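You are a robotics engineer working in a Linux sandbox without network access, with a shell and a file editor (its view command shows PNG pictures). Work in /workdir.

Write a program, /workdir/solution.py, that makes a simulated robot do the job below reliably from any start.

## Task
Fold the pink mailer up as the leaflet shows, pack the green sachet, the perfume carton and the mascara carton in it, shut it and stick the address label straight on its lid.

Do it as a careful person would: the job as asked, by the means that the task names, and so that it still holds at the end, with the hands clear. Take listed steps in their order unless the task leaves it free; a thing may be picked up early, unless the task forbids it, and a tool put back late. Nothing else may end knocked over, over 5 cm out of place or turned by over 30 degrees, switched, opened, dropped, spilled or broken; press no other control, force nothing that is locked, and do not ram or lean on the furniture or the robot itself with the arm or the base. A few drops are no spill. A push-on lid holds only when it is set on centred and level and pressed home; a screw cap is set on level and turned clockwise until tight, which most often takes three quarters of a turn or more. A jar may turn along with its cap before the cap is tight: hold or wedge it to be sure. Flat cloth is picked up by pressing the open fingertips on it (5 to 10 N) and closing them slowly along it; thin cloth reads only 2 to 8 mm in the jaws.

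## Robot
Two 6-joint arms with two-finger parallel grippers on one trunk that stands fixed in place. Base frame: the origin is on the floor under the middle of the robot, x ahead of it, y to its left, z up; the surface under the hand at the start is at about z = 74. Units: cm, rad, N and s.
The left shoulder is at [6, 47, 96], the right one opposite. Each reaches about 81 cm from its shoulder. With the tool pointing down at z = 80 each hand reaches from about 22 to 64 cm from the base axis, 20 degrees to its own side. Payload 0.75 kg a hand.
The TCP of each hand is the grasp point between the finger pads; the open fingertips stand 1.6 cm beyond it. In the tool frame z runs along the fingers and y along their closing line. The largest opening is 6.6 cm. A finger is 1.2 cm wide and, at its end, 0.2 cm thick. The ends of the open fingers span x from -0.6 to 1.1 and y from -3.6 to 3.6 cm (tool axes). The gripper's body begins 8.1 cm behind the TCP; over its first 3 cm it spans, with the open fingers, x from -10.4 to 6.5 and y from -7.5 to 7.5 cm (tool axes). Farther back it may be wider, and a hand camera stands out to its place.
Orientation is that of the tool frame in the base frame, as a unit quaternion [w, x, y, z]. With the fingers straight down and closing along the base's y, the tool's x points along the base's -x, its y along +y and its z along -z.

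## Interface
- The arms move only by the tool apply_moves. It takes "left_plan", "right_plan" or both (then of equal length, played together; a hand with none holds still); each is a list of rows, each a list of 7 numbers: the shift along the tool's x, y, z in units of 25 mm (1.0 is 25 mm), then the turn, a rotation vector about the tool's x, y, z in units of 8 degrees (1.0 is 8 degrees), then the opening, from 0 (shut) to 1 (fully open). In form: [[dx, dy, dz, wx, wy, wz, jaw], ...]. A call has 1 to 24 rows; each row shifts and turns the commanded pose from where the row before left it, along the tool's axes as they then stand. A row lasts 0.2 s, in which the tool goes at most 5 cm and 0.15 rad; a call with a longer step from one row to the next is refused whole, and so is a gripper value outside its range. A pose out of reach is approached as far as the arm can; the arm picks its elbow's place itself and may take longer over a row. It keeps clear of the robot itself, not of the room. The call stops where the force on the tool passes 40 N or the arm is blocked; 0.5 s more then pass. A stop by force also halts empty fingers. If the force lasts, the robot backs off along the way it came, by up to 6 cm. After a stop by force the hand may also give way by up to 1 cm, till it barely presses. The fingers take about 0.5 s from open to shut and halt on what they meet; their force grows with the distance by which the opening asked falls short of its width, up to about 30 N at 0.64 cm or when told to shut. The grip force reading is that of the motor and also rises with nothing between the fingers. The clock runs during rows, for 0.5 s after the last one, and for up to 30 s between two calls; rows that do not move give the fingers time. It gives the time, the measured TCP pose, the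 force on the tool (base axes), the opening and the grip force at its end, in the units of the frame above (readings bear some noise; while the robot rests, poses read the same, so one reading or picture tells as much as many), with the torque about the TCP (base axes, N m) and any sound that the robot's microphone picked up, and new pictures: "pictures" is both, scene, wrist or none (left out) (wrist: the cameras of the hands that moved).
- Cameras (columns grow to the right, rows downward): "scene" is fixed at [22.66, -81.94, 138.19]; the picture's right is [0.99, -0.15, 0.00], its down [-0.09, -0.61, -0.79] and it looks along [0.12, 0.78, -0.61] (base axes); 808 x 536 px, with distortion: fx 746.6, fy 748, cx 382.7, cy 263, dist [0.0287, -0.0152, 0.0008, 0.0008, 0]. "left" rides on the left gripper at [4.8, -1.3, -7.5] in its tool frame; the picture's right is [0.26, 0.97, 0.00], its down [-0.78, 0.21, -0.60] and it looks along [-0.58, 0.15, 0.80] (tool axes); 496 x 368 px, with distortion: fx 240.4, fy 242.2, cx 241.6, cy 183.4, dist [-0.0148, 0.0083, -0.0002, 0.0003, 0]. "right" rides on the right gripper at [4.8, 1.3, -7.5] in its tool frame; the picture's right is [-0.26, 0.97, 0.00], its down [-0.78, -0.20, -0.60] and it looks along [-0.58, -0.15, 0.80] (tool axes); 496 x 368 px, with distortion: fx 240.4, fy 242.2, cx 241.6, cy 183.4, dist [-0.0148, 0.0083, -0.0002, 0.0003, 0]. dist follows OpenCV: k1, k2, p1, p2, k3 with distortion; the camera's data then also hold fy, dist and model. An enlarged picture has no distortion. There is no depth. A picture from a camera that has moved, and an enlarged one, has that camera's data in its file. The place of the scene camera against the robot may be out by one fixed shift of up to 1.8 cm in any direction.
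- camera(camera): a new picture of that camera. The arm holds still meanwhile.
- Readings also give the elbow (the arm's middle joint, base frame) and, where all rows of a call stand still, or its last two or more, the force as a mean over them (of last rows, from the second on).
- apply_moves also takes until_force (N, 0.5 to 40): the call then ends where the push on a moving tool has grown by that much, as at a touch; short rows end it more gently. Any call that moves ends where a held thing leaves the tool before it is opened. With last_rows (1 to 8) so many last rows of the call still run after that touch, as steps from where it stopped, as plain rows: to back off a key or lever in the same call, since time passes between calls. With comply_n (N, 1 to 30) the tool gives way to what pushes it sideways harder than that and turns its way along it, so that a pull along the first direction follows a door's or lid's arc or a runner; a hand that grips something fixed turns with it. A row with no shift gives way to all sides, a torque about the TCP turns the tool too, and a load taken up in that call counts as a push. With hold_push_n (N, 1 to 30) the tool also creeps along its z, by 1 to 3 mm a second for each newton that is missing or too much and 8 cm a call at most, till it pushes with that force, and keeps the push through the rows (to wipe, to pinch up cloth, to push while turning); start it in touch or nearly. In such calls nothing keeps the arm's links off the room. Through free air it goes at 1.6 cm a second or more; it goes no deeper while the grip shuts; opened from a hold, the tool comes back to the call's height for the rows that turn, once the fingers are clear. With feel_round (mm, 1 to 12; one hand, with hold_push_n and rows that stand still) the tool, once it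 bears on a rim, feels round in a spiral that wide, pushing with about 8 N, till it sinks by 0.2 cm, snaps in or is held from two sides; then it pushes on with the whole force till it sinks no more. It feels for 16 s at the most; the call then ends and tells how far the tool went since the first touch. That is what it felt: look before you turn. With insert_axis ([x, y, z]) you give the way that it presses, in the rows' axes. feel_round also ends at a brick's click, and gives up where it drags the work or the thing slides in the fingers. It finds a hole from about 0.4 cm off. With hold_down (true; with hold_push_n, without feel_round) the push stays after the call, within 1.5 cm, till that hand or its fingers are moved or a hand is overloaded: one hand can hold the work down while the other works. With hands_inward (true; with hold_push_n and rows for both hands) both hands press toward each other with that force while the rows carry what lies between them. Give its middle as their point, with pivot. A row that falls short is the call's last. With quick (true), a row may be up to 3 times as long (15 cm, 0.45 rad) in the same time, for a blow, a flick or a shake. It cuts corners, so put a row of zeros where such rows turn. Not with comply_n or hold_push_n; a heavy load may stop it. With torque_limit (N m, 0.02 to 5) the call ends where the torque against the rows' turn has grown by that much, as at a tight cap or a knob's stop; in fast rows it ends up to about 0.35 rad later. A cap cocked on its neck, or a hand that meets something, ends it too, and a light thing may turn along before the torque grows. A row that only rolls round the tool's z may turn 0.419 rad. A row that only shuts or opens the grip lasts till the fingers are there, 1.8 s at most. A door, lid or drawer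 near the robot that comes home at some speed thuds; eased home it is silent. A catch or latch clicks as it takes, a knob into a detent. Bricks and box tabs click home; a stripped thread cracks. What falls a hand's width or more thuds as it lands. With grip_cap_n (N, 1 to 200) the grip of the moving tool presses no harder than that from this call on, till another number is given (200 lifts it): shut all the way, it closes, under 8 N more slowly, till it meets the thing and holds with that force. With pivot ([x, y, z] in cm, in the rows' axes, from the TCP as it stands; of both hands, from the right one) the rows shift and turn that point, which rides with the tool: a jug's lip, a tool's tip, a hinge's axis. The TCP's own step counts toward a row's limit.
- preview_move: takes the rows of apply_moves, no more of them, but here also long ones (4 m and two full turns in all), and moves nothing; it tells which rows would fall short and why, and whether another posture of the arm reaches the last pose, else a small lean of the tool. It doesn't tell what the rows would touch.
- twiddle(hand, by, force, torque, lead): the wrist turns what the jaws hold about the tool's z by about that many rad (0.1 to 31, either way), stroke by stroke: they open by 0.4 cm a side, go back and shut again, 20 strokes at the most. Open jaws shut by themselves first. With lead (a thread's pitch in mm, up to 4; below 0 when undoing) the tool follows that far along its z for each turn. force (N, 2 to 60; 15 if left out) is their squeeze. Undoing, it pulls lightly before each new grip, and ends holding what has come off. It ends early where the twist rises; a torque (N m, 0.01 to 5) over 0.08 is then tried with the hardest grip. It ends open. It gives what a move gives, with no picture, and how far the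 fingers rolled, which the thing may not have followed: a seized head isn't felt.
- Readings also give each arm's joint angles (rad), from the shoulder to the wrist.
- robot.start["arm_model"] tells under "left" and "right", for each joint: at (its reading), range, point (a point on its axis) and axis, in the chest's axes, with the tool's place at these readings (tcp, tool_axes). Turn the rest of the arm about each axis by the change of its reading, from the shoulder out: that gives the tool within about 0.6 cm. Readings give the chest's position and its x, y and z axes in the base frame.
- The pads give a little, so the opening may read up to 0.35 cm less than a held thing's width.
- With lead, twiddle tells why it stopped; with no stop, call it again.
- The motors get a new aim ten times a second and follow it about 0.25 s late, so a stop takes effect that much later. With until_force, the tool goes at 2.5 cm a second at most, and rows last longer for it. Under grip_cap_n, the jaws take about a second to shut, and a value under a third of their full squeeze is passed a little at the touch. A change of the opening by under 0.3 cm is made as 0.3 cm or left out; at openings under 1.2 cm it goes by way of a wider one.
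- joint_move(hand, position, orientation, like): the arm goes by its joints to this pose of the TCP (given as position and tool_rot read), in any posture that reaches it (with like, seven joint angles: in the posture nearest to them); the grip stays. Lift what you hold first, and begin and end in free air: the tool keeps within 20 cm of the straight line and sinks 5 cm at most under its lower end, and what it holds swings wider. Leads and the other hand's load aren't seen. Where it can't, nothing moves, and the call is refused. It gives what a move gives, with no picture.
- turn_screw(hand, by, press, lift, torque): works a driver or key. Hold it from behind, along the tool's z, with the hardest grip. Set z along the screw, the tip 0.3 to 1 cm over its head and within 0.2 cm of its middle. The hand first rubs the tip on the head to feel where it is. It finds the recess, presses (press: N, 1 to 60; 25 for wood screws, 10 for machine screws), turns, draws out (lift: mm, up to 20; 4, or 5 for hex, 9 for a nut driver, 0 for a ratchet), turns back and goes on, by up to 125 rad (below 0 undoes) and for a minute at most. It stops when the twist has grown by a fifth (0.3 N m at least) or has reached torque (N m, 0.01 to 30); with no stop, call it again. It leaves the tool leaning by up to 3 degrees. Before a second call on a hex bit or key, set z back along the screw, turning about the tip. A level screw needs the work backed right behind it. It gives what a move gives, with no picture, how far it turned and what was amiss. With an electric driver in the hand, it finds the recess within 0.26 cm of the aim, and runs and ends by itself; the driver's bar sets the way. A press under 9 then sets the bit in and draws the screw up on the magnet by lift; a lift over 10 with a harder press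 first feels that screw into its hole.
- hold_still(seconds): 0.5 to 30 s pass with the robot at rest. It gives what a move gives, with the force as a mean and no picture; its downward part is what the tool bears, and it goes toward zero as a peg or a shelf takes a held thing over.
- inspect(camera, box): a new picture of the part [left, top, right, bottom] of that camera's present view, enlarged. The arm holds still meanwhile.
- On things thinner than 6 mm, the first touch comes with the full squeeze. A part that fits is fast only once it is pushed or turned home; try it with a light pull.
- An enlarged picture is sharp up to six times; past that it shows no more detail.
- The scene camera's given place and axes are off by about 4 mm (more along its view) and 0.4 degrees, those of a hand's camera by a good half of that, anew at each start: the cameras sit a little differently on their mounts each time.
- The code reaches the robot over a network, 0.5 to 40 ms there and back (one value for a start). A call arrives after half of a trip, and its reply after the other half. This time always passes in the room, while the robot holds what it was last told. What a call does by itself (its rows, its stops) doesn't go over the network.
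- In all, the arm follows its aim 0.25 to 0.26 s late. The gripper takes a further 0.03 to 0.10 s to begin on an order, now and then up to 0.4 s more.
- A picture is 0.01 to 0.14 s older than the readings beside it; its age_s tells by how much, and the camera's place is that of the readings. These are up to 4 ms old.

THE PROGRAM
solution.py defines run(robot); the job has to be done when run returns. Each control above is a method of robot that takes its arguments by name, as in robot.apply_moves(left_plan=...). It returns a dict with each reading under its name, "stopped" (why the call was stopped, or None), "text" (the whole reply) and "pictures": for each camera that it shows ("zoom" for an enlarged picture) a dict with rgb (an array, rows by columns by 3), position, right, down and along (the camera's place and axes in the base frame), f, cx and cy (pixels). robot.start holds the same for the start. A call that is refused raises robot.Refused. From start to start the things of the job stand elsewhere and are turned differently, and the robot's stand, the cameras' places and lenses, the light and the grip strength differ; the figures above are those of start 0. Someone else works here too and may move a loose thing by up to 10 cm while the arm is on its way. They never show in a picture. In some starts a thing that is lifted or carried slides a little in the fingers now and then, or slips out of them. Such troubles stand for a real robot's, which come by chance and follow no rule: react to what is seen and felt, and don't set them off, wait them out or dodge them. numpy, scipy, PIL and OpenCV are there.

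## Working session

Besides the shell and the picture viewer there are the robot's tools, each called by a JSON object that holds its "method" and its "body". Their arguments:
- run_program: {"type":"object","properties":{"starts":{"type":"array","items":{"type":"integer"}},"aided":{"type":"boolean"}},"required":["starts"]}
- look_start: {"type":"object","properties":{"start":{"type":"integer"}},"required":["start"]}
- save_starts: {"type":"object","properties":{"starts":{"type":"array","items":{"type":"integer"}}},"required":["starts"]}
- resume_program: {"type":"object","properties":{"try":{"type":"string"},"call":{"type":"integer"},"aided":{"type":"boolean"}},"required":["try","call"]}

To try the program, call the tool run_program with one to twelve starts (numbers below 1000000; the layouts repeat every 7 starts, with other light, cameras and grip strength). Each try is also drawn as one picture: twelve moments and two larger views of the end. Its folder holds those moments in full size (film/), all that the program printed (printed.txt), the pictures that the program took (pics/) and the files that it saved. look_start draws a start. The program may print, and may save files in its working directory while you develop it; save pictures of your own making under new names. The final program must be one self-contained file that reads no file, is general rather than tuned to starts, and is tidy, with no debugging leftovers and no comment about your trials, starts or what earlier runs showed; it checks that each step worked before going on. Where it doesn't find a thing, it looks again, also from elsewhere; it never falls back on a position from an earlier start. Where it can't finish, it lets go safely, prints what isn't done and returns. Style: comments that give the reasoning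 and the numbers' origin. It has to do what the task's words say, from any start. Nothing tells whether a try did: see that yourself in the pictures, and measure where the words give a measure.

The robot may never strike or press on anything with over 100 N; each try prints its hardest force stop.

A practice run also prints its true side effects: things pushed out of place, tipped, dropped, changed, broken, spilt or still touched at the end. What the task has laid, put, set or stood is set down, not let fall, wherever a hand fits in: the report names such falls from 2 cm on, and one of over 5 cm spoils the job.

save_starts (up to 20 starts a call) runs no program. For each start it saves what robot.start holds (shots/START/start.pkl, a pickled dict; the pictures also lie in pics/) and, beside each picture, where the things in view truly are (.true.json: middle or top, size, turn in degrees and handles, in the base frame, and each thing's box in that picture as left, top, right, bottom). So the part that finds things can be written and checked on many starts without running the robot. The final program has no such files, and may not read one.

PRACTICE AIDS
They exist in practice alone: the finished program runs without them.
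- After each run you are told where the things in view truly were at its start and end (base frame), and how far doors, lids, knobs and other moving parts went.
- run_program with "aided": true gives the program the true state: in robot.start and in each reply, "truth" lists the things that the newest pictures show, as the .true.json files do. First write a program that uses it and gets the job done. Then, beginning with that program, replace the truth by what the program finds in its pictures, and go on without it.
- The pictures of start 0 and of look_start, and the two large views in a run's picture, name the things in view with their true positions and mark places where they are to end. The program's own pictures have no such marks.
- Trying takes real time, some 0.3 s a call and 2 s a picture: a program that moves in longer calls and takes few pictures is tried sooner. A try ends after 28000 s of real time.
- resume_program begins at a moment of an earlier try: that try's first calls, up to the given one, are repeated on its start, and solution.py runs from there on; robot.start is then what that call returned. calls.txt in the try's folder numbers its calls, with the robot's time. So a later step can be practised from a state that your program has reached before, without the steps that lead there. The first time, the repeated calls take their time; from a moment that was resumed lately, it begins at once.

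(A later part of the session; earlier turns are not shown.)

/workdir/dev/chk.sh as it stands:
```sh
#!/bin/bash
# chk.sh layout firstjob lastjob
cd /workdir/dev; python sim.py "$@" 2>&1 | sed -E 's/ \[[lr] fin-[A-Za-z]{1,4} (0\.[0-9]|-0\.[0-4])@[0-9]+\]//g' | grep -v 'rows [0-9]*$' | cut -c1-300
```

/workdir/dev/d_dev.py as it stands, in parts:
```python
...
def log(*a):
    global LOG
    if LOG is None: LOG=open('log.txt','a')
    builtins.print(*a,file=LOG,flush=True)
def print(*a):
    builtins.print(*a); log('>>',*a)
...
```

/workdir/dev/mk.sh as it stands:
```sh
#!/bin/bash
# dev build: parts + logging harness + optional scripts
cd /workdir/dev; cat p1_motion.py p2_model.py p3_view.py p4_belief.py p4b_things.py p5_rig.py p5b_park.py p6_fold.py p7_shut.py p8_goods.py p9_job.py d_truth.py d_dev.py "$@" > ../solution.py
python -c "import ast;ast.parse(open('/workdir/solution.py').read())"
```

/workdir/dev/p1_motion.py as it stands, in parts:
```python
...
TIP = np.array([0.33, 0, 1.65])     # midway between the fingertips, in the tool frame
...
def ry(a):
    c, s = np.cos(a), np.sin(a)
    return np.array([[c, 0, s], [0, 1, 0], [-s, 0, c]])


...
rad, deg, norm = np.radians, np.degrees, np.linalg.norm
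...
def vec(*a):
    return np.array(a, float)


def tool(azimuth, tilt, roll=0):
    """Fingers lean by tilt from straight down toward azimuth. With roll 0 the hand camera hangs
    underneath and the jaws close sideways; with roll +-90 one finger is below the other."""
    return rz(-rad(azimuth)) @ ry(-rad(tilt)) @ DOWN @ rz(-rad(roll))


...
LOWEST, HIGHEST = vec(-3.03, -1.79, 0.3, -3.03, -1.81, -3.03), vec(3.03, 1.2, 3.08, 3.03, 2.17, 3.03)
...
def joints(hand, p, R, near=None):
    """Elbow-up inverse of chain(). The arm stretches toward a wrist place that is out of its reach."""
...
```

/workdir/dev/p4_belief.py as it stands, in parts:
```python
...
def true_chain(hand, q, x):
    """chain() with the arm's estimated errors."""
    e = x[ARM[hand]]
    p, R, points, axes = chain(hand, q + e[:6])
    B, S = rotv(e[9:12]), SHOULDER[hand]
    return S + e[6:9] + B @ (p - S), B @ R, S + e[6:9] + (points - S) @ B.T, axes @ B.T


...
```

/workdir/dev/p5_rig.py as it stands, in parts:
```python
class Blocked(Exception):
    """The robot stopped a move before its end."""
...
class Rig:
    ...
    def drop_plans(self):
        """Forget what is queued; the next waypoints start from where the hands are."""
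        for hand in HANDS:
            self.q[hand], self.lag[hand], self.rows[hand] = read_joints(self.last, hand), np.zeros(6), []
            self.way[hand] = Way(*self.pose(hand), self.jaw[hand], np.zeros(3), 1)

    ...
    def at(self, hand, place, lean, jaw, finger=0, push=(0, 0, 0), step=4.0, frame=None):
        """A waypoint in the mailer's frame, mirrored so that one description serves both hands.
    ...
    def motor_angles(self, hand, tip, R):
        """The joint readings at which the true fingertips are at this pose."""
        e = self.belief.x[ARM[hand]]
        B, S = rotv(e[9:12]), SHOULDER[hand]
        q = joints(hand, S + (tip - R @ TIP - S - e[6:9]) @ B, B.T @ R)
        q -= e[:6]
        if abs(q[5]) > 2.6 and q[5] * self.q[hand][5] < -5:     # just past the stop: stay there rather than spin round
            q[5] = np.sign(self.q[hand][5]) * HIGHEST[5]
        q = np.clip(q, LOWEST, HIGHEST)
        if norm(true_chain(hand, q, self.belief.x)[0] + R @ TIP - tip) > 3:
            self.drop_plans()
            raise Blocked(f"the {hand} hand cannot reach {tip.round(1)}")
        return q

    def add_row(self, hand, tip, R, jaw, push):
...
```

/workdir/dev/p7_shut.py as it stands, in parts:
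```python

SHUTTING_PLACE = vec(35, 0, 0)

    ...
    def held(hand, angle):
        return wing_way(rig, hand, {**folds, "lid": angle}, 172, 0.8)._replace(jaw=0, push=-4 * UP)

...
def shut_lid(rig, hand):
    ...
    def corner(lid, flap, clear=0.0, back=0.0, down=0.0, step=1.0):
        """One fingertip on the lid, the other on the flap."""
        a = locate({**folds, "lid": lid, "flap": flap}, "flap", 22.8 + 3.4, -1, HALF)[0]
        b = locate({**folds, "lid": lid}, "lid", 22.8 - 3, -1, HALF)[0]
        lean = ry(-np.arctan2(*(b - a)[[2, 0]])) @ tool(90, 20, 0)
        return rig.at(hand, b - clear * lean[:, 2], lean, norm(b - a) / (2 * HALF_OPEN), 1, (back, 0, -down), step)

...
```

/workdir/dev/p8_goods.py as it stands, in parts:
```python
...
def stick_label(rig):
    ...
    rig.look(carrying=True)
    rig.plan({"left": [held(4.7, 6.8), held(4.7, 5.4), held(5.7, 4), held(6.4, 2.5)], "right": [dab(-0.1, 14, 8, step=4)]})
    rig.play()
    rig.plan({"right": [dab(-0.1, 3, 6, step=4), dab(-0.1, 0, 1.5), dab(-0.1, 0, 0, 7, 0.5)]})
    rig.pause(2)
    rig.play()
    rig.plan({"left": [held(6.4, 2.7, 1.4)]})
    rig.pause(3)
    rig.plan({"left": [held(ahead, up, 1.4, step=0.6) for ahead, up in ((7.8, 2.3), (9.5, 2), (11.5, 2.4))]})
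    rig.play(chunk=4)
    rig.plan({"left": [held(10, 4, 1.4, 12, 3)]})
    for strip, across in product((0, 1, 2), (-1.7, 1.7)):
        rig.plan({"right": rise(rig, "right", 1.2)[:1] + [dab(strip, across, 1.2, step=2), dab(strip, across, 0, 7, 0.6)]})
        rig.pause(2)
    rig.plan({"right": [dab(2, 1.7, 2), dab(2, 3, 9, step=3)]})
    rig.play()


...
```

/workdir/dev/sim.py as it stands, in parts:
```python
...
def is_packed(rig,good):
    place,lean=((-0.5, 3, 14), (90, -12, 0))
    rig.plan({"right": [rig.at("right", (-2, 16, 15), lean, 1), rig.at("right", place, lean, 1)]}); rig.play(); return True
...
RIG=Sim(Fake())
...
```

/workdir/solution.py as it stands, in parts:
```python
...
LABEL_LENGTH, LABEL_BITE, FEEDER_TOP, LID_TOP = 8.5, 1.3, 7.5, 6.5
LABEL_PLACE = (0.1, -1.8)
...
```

```bash
cd /workdir/dev; ./chk.sh 2 3 10; for k in 0 1 3 4 5 6; do echo L$k; ./chk.sh $k 0 0; done
```

```text
== 0 square the blank up t 23
== 1 raise the front and back walls t 133
== 2 fold the ears in t 225
lift_side:330<fold_side rows 15 [r q5 0.8@6] [r fin-Ri -0.8@12] [r rail-F 0.6@14]
lift_side:334<fold_side rows 4 [r rail-Ri -1.2@0] [r fin-Ro -0.6@0] [r fin-Rt -0.6@0] [r fin-Ri -1.3@0]
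lift_side:339<fold_side rows 8 [r fin-Ri -0.6@0]
raise_side:357<fold_side rows 8 [r fin-Ri -0.6@0]
roll_side:370<fold_side rows 8 [l rail-cmd 0.7@2]
p:86<lock_side rows 4 [r fin-Ro -0.7@0] [r fin-Rt -0.5@0] [r fin-Ri -0.6@0]
p:86<lock_side rows 5 [r rail-F 0.2@4] [r cube-F 0.7@4] [r fin-Ro -0.8@2] [r fin-Rt -0.8@4] [r fin-Ri -0.6@0]
p:86<lock_side rows 5 [r rail-F 0.2@0]
== 3 lock the right side wall t 299
pry:100<lift_edge rows 36 [l rail-feeder 0.4@6]
lift_side:330<fold_side rows 14 [l brkt-Lw 0.1@12] [l fin-Li -0.8@12] [l rail-F 0.6@13]
lift_side:334<fold_side rows 4 [l rail-Li -1.2@0] [l brkt-Lw 0.7@0] [l fin-Lo -0.6@0] [l fin-Lt -0.6@0] [l fin-Li -1.3@0]
lift_side:339<fold_side rows 8 [l fin-Li -0.6@0]
raise_side:357<fold_side rows 8 [l fin-Li -0.6@0]
roll_side:370<fold_side rows 8 [l rail-cmd 0.6@2]
p:86<lock_side rows 7 [l brkt-Flap 0.8@0]
p:86<lock_side rows 4 [l fin-Lo -0.7@0] [l fin-Lt -0.5@0] [l fin-Li -0.6@0]
p:86<lock_side rows 5 [l rail-F 0.2@4] [l cube-F 0.7@2] [l fin-Lo -0.8@2] [l fin-Lt -0.8@2] [l fin-Li -0.6@0]
p:86<lock_side rows 5 [l rail-F 0.2@0]
== 4 lock the left side wall t 373
pick_up:37<pack rows 4 [r fin-sachet 0.5@3]
pick_up:52<pack rows 6 [r fin-sachet 0.5@0]
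is_packed:77<pack_good rows 23 [r reach -1.6@22] [r qdot 0.0@22]
park:32<withdraw rows 8 [r reach 0.7@0]
== 5 pack the green sachet t 406
pick_up:37<pack rows 4 [r fin-cartons 0.4@3] [r fin-sachet 0.6@3]
pick_up:52<pack rows 6 [r fin-cartons 0.4@0]
is_packed:77<pack_good rows 17 [r reach -1.6@16] [r qdot 0.0@16]
park:32<withdraw rows 8 [r reach 0.7@0]
== 6 pack the perfume carton t 435
pick_up:37<pack rows 4 [r fin-cartons 0.5@3]
pick_up:52<pack rows 6 [r fin-cartons 0.4@2]
is_packed:77<pack_good rows 21 [r reach -1.6@20] [r qdot 0.0@20]
park:32<withdraw rows 8 [r reach 0.7@0]
== 7 pack the mascara carton t 466
grip_flap:15<crease_top rows 25 [l qdot 0.3@8] [l reach -2.1@8]
grip_flap:18<crease_top rows 4 [l reach -0.6@0]
squeeze_wing:46<crease_top rows 7 [l reach -0.6@0]
squeeze_wing:50<crease_top rows 14 [l reach -0.6@0]
squeeze_wing:54<crease_top rows 3 [l reach -0.6@0]
crease_flap:26<crease_top rows 19 [l reach 0.7@0] [l fin-Flap -0.8@16]
crease_flap:32<crease_top rows 44 [l fin-Flap -0.5@6]
crease_lid:66<crease_top rows 10 [l fin-Lid -0.5@6] [l fin-Lw -0.5@8] [r fin-Lid -0.5@6] [r fin-Rw -0.5@8]
crease_lid:74<crease_top rows 4 [r fin-Rw -0.6@0]
shut_lid:112<achieve rows 17 [l qdot 0.5@8] [l reach -2.8@10] [r fin-Lid -0.8@16] [r fin-Rw -0.7@16] [r fin-B -0.7@16]
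shut_lid:116<achieve rows 4 [l reach -0.6@0] [r fin-B -0.7@0] [r fin-Lid -0.8@2] [r fin-Rw -0.7@0]
shut_lid:116<achieve rows 2 [r fin-B -0.7@0] [r fin-Lid -0.8@1] [r fin-Rw -0.7@0]
shut_lid:116<achieve rows 2 [r fin-B -0.7@0] [r fin-Lid -0.8@1] [r fin-Rw -0.7@0]
shut_lid:116<achieve rows 2 [r fin-B -0.7@0] [r fin-Lid -0.8@1] [r fin-Rw -0.7@0]
shut_lid:116<achieve rows 2 [r fin-B -0.7@0] [r fin-Lid -0.8@1] [r fin-Rw -0.7@0]
shut_lid:116<achieve rows 2 [r fin-B -0.7@0] [r fin-Lid -0.8@1] [r fin-Rw -0.7@0]
shut_lid:119<achieve rows 4 [r fin-B -0.7@0] [r fin-Lid -0.8@2] [r fin-Rw -0.7@0]
shut_lid:123<achieve rows 2 [r fin-B -0.7@0] [r fin-Lid -0.8@0] [r fin-Rw -0.6@0]
shut_lid:123<achieve rows 2 [r fin-B -0.7@0] [r fin-Lid -0.8@0] [r fin-Rw -0.6@0]
shut_lid:123<achieve rows 1 [r fin-B -0.7@0] [r fin-Lid -0.8@0] [r fin-Rw -0.6@0]
== 8 shut the mailer t 551
take_label:176<stick_label rows 26 [l fin-feeder -0.7@25]
take_label:178<stick_label rows 2 [l fin-feeder -1.0@0]
take_label:181<stick_label rows 7 [l fin-feeder -0.8@0]
take_label:185<stick_label rows 13 [l fin-feeder 0.5@0]
stick_label:204<stick_label rows 16 [l q46 0.5@15]
stick_label:206<stick_label rows 12 [l q46 0.1@6]
stick_label:209<stick_label rows 12 [l q46 0.1@0]
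stick_label:213<stick_label rows 57 [l q46 0.0@56] [l rail-other -1.4@22] [l rail-cmd -1.8@28] [l rail-stand -1.0@46] [l rail-F 0.1@8] [l rail-Lid 0.7@8] [l rail-Lo -0.2@8] [l rail-Lt 0.1@8] [l rail-Li 0.4@8] [l rail-Lfe 0.2@8] [l cube-other 0.6@28] [l cube-cmd -0.0@28] [l fin-other -0.1@28] [l fin-
stick_label:219<stick_label rows 53 [l q46 0.0@0] [l rail-stand -0.1@0]
the label lies at u, v = 0.0, 0.0 cm on the lid, turned by 0 degrees
== 9 stick the label on t 620
L0
== 0 square the blank up t 26
L1
== 0 square the blank up t 26
L3
== 0 square the blank up t 23
L4
== 0 square the blank up t 26
L5
== 0 square the blank up t 26
L6
== 0 square the blank up t 24
```

```bash
cd /workdir/dev; cat > t20.py <<'EOF'
import sys
sys.argv=['x','2','99','-1']
exec(open('/workdir/dev/sim.py').read())
rig=RIG
u,v=LABEL_PLACE; far=u+LABEL_LENGTH/2
for pose in ((35,0,0),(35,0,-10),(35,0,-20),(35,0,8),(38,0,0),(38,0,-10),(35,4,0),(35,-4,0)):
  print(pose)
  rig.belief.x[:3]=pose[0],pose[1],rad(pose[2])
  for az,sl in ((54,45),(45,45),(62,45),(54,38)):
    out=[]
    for ahead,up in ((4.7,11),(6.4,2.5),(11.5,2.4)):
        lean=ry(rad(sl))@tool(az,90,90)
        w=rig.at('left',vec(far-ahead,v,LID_TOP+up),lean,0)
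        out.append(joints('left',w.tip-w.R@TIP,w.R)[3:])
    print('  ',az,sl,*out)
EOF
python t20.py; ls ../runs | tail -8; cat ../runs/061_start1/printed.txt | tail -40
```

```text
(35, 0, 0)
   54 45 [-2.91  0.39  0.72] [-3.06  0.63  0.85] [3.03 0.69 0.94]
   45 45 [2.68 0.23 1.35] [2.84 0.48 1.15] [2.64 0.55 1.24]
   62 45 [-2.65  0.57  0.52] [-2.83  0.79  0.7 ] [-3.01  0.84  0.79]
   54 38 [-3.09  0.48  0.97] [3.12 0.73 1.02] [2.94 0.79 1.09]
(35, 0, -10)
   54 45 [-2.37  0.46  0.32] [-2.66  0.66  0.63] [-2.85  0.72  0.76]
   45 45 [-2.63  0.24  0.52] [-2.95  0.48  0.84] [3.12 0.55 0.97]
   62 45 [-2.25  0.66  0.27] [-2.48  0.83  0.54] [-2.65  0.88  0.66]
   54 38 [-2.59  0.53  0.62] [-2.79  0.75  0.84] [-2.96  0.82  0.93]
(35, 0, -20)
   54 45 [-1.98  0.6   0.08] [-2.29  0.72  0.45] [-2.46  0.78  0.59]
   45 45 [-2.02  0.37  0.07] [-2.49  0.53  0.56] [-2.7   0.59  0.72]
   62 45 [-1.94  0.79  0.09] [-2.16  0.89  0.39] [-2.3   0.94  0.53]
   54 38 [-2.18  0.63  0.36] [-2.43  0.79  0.67] [-2.59  0.86  0.79]
(35, 0, 8)
   54 45 [2.86 0.39 1.1 ] [2.89 0.63 1.03] [2.71 0.68 1.11]
   45 45 [2.13 0.33 1.78] [2.46 0.51 1.38] [2.29 0.58 1.45]
   62 45 [-3.03  0.54  0.77] [-3.12  0.77  0.84] [2.98 0.82 0.91]
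   54 38 [2.77 0.5  1.27] [2.82 0.73 1.17] [2.64 0.78 1.24]
(38, 0, 0)
   54 45 [-2.73  0.37  0.57] [-2.94  0.6   0.78] [-3.14  0.66  0.89]
   45 45 [2.9  0.19 1.17] [2.96 0.44 1.08] [2.76 0.51 1.19]
   62 45 [-2.52  0.56  0.41] [-2.72  0.76  0.64] [-2.9   0.81  0.74]
   54 38 [-2.94  0.45  0.86] [-3.06  0.69  0.97] [3.05 0.76 1.05]
(38, 0, -10)
   54 45 [-2.21  0.47  0.2 ] [-2.53  0.64  0.55] [-2.73  0.7   0.69]
   45 45 [-2.36  0.25  0.29] [-2.8   0.45  0.73] [-3.03  0.52  0.89]
   62 45 [-2.14  0.67  0.17] [-2.37  0.81  0.46] [-2.54  0.86  0.6 ]
   54 38 [-2.44  0.52  0.51] [-2.68  0.72  0.77] [-2.85  0.79  0.88]
(35, 4, 0)
   54 45 [-2.81  0.45  0.66] [-2.98  0.72  0.82] [3.11 0.78 0.9 ]
   45 45 [2.94 0.27 1.12] [2.96 0.55 1.05] [2.76 0.62 1.14]
   62 45 [-2.58  0.64  0.5 ] [-2.77  0.88  0.7 ] [-2.94  0.94  0.79]
   54 38 [-2.98  0.54  0.9 ] [-3.09  0.81  0.98] [3.02 0.88 1.05]
(35, -4, 0)
   54 45 [-3.02  0.31  0.8 ] [-3.14  0.54  0.89] [2.95 0.6  1.  ]
   45 45 [2.34 0.2  1.66] [2.68 0.41 1.28] [2.51 0.48 1.37]
   62 45 [-2.7   0.49  0.53] [-2.88  0.7   0.7 ] [-3.06  0.75  0.81]
   54 38 [3.08 0.41 1.06] [3.04 0.64 1.07] [2.87 0.7  1.15]
055_start1
056_start1
057_start1
058_start1
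059_start1
060_start1
061_start1
062_start1
resume 0.05 lid2
215 479.8 r 5.0 20.2 18.1 F 5 -4 -1 w6.5/0; F=89 B=91 Lid=92 Flap=88 Lo=90 Lt=82 Li=98 Lfe?90 Lbe?90 Lw?103 Ro=90 Rt=82 Ri=97 Rfe=90 Rbe?90 Rw?103 | 36.0 0.3 -7.5
216 485.1 l -6.5 39.3 7.9 F -2 -1 3 w5.1/0;  | 36.0 0.3 -7.4
217 486.0 l -4.8 38.8 7.8 F -4 -1 3 w5.1/0;  | 36.0 0.3 -7.4
    address label ([39.2, 38.8, 81.5], -110.0, 0, [6.0, 8.5, 0.0], [81.4, 81.6]) tip [37.2  39.31 81.83]
219 488.4 l -4.7 38.7 8.4 F 1 2 0 w0.0/24;  | 36.0 0.3 -7.4
    address label ([39.4, 38.7, 82.5], -109.0, 2, [6.0, 8.5, 0.0], [81.5, 83.5]) tip [37.31 39.26 82.37]
221 491.6 l -1.3 38.1 18.7 F 6 2 -2 w0.0/24;  | 36.0 0.3 -7.4
    address label ([41.7, 37.9, 90.8], -110.0, 49, [6.0, 8.5, 0.0], [87.6, 94.0]) tip [40.56 38.13 92.73]
== mark take call 222 t 491.6
223 495.0 l -0.4 -1.6 13.5 F 1 -0 3 w0.0/24;  | 36.0 0.3 -7.5
    address label ([37.3, -1.0, 85.2], -97.0, 51, [6.0, 8.5, 0.0], [82.0, 88.5]) tip [36.11 -1.34 87.49]
225 496.8 l -2.0 -1.6 9.3 F 2 -1 3 w0.0/24;  | 36.0 0.3 -7.5
    address label ([36.7, -0.9, 82.5], -97.0, 24, [6.0, 8.5, 0.0], [80.6, 84.4]) tip [34.54 -1.08 83.31]
227 501.5 r 3.4 2.0 6.7 F 1 2 12 w0.0/19;  | 36.0 0.4 -7.5
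    address label ([36.6, -0.8, 82.3], -97.0, 36, [6.0, 8.5, 0.0], [80.4, 84.2]) tip [34.55 -1.01 83.19]
229 502.9 l -2.0 -1.5 9.0 F 3 -2 -4 w1.4/0;  | 36.0 0.4 -7.7
    address label ([36.3, -0.7, 82.0], -98.0, 26, [6.0, 8.5, 0.0], [80.4, 83.6]) tip [34.58 -0.93 82.99]
231 504.1 l -3.4 -1.7 9.0 F 4 -4 -5 w1.4/0;  | 36.0 0.4 -7.7
    address label ([36.1, -0.7, 81.6], -98.0, 17, [6.0, 8.5, 0.0], [80.4, 82.8]) tip [33.15 -0.98 83.04]
233 505.3 l -5.0 -1.7 8.9 F 5 -4 -5 w1.4/0;  | 36.0 0.4 -7.7
    address label ([35.9, -0.6, 80.6], -98.0, 0, [6.0, 8.5, 0.0], [80.3, 81.0]) tip [31.56 -0.74 82.87]
235 506.7 l -7.0 -1.7 9.3 F 3 -4 -6 w1.4/0;  | 36.0 0.4 -7.7
    address label ([35.9, -0.6, 80.6], -98.0, 1, [6.0, 8.5, 0.0], [80.2, 81.0]) tip [29.51 -0.49 83.34]
237 510.9 l -10.7 8.0 16.0 F 3 -3 -5 w1.4/0; r 2.9 4.0 6.5 F -2 3 14 w0.0/19;  | 36.2 0.6 -7.9
    address label ([36.1, -0.4, 80.4], -98.0, 2, [6.0, 8.5, 0.0], [80.2, 80.6]) tip [27.17  9.65 90.  ]
239 514.6 r 0.1 4.0 6.4 F 1 2 14 w0.0/19;  | 36.3 0.7 -7.8
    address label ([36.2, -0.3, 80.4], -98.0, 2, [6.0, 8.5, 0.0], [80.2, 80.6]) tip [27.22  9.69 90.  ]
241 518.2 r -2.7 3.9 6.3 F 1 2 13 w0.0/19;  | 36.4 0.8 -8.2
    address label ([36.3, -0.2, 80.4], -99.0, 2, [6.0, 8.5, 0.0], [80.2, 80.6]) tip [27.18  9.73 90.01]
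243 520.0 r -2.9 5.0 15.3 F 4 -5 -3 w0.0/19; F=89 B=91 Lid=92 Flap=88 Lo?90 Lt=82 Li?98 Lfe=90 Lbe?90 Lw?103 Ro=90 Rt=82 Ri=97 Rfe=90 Rbe?90 Rw=103 | 36.4 0.8 -7.9
    address label ([36.3, -0.1, 80.4], -99.0, 2, [6.0, 8.5, 0.0], [80.2, 80.6]) tip [27.18  9.73 90.01]
== mark stick call 244 t 520.0
```

```bash
cd /workdir/dev; python - <<'EOF'
import re
def sub(f,a,b):
    s=open(f).read(); assert s.count(a)==1,(f,a,s.count(a)); open(f,'w').write(s.replace(a,b))
sub('p5_rig.py','''        q = joints(hand, S + (tip - R @ TIP - S - e[6:9]) @ B, B.T @ R)
        q -= e[:6]
        if abs(q[5]) > 2.6 and q[5] * self.q[hand][5] < -5:     # just past the stop: stay there rather than spin round
            q[5] = np.sign(self.q[hand][5]) * HIGHEST[5]
        q = np.clip(q, LOWEST, HIGHEST)
        if norm(true_chain(hand, q, self.belief.x)[0] + R @ TIP - tip) > 3:
            self.drop_plans()
            raise Blocked(f"the {hand} hand cannot reach {tip.round(1)}")
        return q
''','''        for _ in range(3):      # where a wrist joint ends on its stop, the lean gives way and the tips keep their place
            q = joints(hand, S + (tip - R @ TIP - S - e[6:9]) @ B, B.T @ R) - e[:6]
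            past = (abs(q) > 2.6) & (q * self.q[hand] < -5)     # just past a stop: stay there rather than spin round
            q = np.clip(q - 2 * np.pi * np.sign(q) * past, LOWEST, HIGHEST)
            p, R = true_chain(hand, q, self.belief.x)[:2]
            miss = norm(p + R @ TIP - tip)
            if miss < 0.05:
                break
        if miss > 3:
            self.drop_plans()
            raise Blocked(f"the {hand} hand cannot reach {tip.round(1)}")
        return q
''')
sub('p7_shut.py','SHUTTING_PLACE = vec(35, 0, 0)','SHUTTING_PLACE = vec(34.5, 2, rad(-8))')
sub('p8_goods.py','((-0.5, 3, 14), (90, -12, 0))','((-0.5, 6, 13), (90, 0, 0))')
sub('sim.py','((-0.5, 3, 14), (90, -12, 0))','((-0.5, 6, 13), (90, 0, 0))')
EOF
./chk.sh 2 5 10 | grep -v "shut_lid:1[12]6\|pick_up"; for k in 0 4 5 6; do echo L$k; ./chk.sh $k 9 9 | grep -v "==";  done
```

```text
== 0 square the blank up t 23
== 1 raise the front and back walls t 133
== 2 fold the ears in t 225
== 3 lock the right side wall t 299
== 4 lock the left side wall t 373
== 5 pack the green sachet t 405
== 6 pack the perfume carton t 433
== 7 pack the mascara carton t 463
grip_flap:15<crease_top rows 25 [l qdot 0.3@8] [l reach -2.1@8]
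grip_flap:18<crease_top rows 4 [l reach -0.6@0]
squeeze_wing:46<crease_top rows 7 [l reach -0.6@0]
squeeze_wing:50<crease_top rows 14 [l reach -0.6@0]
squeeze_wing:54<crease_top rows 3 [l reach -0.6@0]
crease_flap:26<crease_top rows 19 [l reach 0.7@0] [l fin-Flap -0.8@16]
crease_flap:32<crease_top rows 44 [l fin-Flap -0.5@6]
crease_lid:66<crease_top rows 10 [l fin-Lid -0.5@6] [l fin-Lw -0.5@8] [r fin-Lid -0.5@6] [r fin-Rw -0.5@8]
crease_lid:74<crease_top rows 4 [l fin-Lid -0.5@0] [l fin-Lw -0.5@0] [r fin-Lid -0.7@0] [r fin-Rw -0.6@0]
shut_lid:112<achieve rows 18 [l qdot -0.1@8] [l reach -3.3@10] [r fin-B -0.7@17] [r fin-Lid -0.8@17] [r fin-Rw -0.7@17]
shut_lid:119<achieve rows 5 [r fin-B -0.7@0] [r fin-Lid -0.8@0] [r fin-Rw -0.7@0]
shut_lid:123<achieve rows 2 [r fin-B -0.7@0] [r fin-Lid -0.8@0] [r fin-Rw -0.6@0]
shut_lid:123<achieve rows 2 [r fin-B -0.7@0] [r fin-Lid -0.8@0] [r fin-Rw -0.6@0]
shut_lid:123<achieve rows 1 [r fin-B -0.7@0] [r fin-Lid -0.8@0] [r fin-Rw -0.6@0]
== 8 shut the mailer t 549
take_label:176<stick_label rows 26 [l fin-feeder -0.7@25]
take_label:178<stick_label rows 2 [l fin-feeder -1.0@0]
take_label:181<stick_label rows 7 [l fin-feeder -0.8@0]
take_label:185<stick_label rows 13 [l fin-feeder 0.5@0]
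stick_label:213<stick_label rows 14 [l q46 0.7@13] [l rail-stand -0.1@13]
stick_label:219<stick_label rows 53 [l rail-stand 0.5@0]
the label lies at u, v = 0.0, 0.0 cm on the lid, turned by 0 degrees
== 9 stick the label on t 598
L0
take_label:181<stick_label rows 7 [l fin-feeder -0.1@2]
take_label:185<stick_label rows 13 [l fin-feeder 0.7@0]
stick_label:213<stick_label rows 14 [l q46 0.7@13] [l rail-stand -0.1@13]
stick_label:219<stick_label rows 53 [l rail-stand 0.5@0]
the label lies at u, v = 0.0, 0.0 cm on the lid, turned by 0 degrees
L4
take_label:181<stick_label rows 7 [l fin-feeder 0.2@2]
take_label:185<stick_label rows 13 [l fin-feeder 0.5@0]
stick_label:213<stick_label rows 14 [l q46 0.7@13] [l rail-stand -0.1@13]
stick_label:219<stick_label rows 53 [l rail-stand 0.5@0]
the label lies at u, v = 0.0, 0.0 cm on the lid, turned by 0 degrees
L5
take_label:176<stick_label rows 26 [l fin-feeder -1.1@25]
take_label:178<stick_label rows 2 [l rail-feeder 0.4@1] [l fin-feeder -1.0@1]
take_label:181<stick_label rows 7 [l rail-feeder 0.5@0] [l fin-feeder -0.3@2]
take_label:185<stick_label rows 13 [l rail-feeder 0.8@0] [l fin-feeder 0.8@0]
stick_label:213<stick_label rows 14 [l q46 0.7@13] [l rail-stand -0.1@13]
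stick_label:219<stick_label rows 53 [l rail-stand 0.5@0]
the label lies at u, v = 0.0, 0.0 cm on the lid, turned by 0 degrees
L6
take_label:176<stick_label rows 26 [l fin-feeder 0.2@24]
take_label:178<stick_label rows 2 [l fin-feeder 0.0@0]
take_label:181<stick_label rows 7 [l fin-feeder -0.3@2]
take_label:185<stick_label rows 13 [l fin-feeder 0.6@0]
stick_label:213<stick_label rows 14 [l q46 0.7@13] [l rail-stand -0.1@13]
stick_label:219<stick_label rows 53 [l rail-stand 0.5@0]
the label lies at u, v = 0.0, 0.0 cm on the lid, turned by 0 degrees
```

```bash
cd /workdir/dev; cat > ed.py <<'EOF'
def sub(f,a,b,n=1):
    f='/workdir/dev/'+f; s=open(f).read(); assert s.count(a)==n,(f,a,s.count(a)); open(f,'w').write(s.replace(a,b))
EOF
python - <<'EOF'
from ed import sub
sub('p7_shut.py','vec(34.5, 2, rad(-8))','vec(35, 3, rad(-8))')
sub('p7_shut.py','@ tool(90, 20, 0)\n        return rig.at(hand, b - clear','@ tool(90, 20 + 3 * clear, 0)\n        return rig.at(hand, b - clear')
sub('p8_goods.py','held(10, 4, 1.4, 12, 3)','held(6, 5, 1.4, 12, 3)')
EOF
./chk.sh 2 8 10 | grep -v "shut_lid:1[12]3\|pick_up"; ./mk.sh
```

```text
== 0 square the blank up t 23
== 1 raise the front and back walls t 133
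== 2 fold the ears in t 225
== 3 lock the right side wall t 299
== 4 lock the left side wall t 373
== 5 pack the green sachet t 405
== 6 pack the perfume carton t 433
== 7 pack the mascara carton t 463
grip_flap:15<crease_top rows 25 [l qdot 0.3@8] [l reach -2.1@8]
grip_flap:18<crease_top rows 4 [l reach -0.6@0]
squeeze_wing:46<crease_top rows 7 [l reach -0.6@0]
squeeze_wing:50<crease_top rows 14 [l reach -0.6@0]
squeeze_wing:54<crease_top rows 3 [l reach -0.6@0]
crease_flap:26<crease_top rows 19 [l reach 0.7@0] [l fin-Flap -0.8@16]
crease_flap:32<crease_top rows 44 [l fin-Flap -0.5@6]
crease_lid:66<crease_top rows 10 [l fin-Lid -0.5@6] [l fin-Lw -0.5@8] [r fin-Lid -0.5@6] [r fin-Rw -0.5@8]
crease_lid:74<crease_top rows 4 [l cube-Flap 0.7@0] [l fin-Lid -0.7@0] [l fin-Lw -0.7@0] [r fin-Lid -0.5@0]
shut_lid:112<achieve rows 18 [l reach -1.8@12] [r fin-B -0.7@17] [r fin-Lid -0.8@17] [r fin-Rw -0.7@17]
shut_lid:116<achieve rows 4 [l reach -0.0@0] [r fin-B -0.7@0] [r fin-Lid -0.8@0] [r fin-Rw -0.7@0]
shut_lid:116<achieve rows 2 [r fin-B -0.7@0] [r fin-Lid -0.8@0] [r fin-Rw -0.7@0]
shut_lid:116<achieve rows 2 [r fin-B -0.7@0] [r fin-Lid -0.8@0] [r fin-Rw -0.7@0]
shut_lid:116<achieve rows 2 [r fin-B -0.7@0] [r fin-Lid -0.8@0] [r fin-Rw -0.7@0]
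shut_lid:116<achieve rows 2 [r fin-B -0.7@0] [r fin-Lid -0.8@0] [r fin-Rw -0.7@0]
shut_lid:116<achieve rows 3 [r fin-B -0.7@0] [r fin-Lid -0.8@0] [r fin-Rw -0.7@0]
shut_lid:119<achieve rows 5 [r fin-B -0.7@0] [r fin-Lid -0.8@0] [r fin-Rw -0.7@0]
== 8 shut the mailer t 549
take_label:176<stick_label rows 26 [l fin-feeder -0.7@25]
take_label:178<stick_label rows 2 [l fin-feeder -1.0@0]
take_label:181<stick_label rows 7 [l fin-feeder -0.8@0]
take_label:185<stick_label rows 13 [l fin-feeder 0.5@0]
stick_label:213<stick_label rows 14 [l rail-stand 0.3@13]
the label lies at u, v = 0.0, 0.0 cm on the lid, turned by 0 degrees
== 9 stick the label on t 598
```

```bash
cd /workdir/dev; python - <<'EOF'
from ed import sub
sub('p8_goods.py','(11.5, 2.4)','(10.5, 3)')
EOF
./mk.sh
```

```text
(no output)
```

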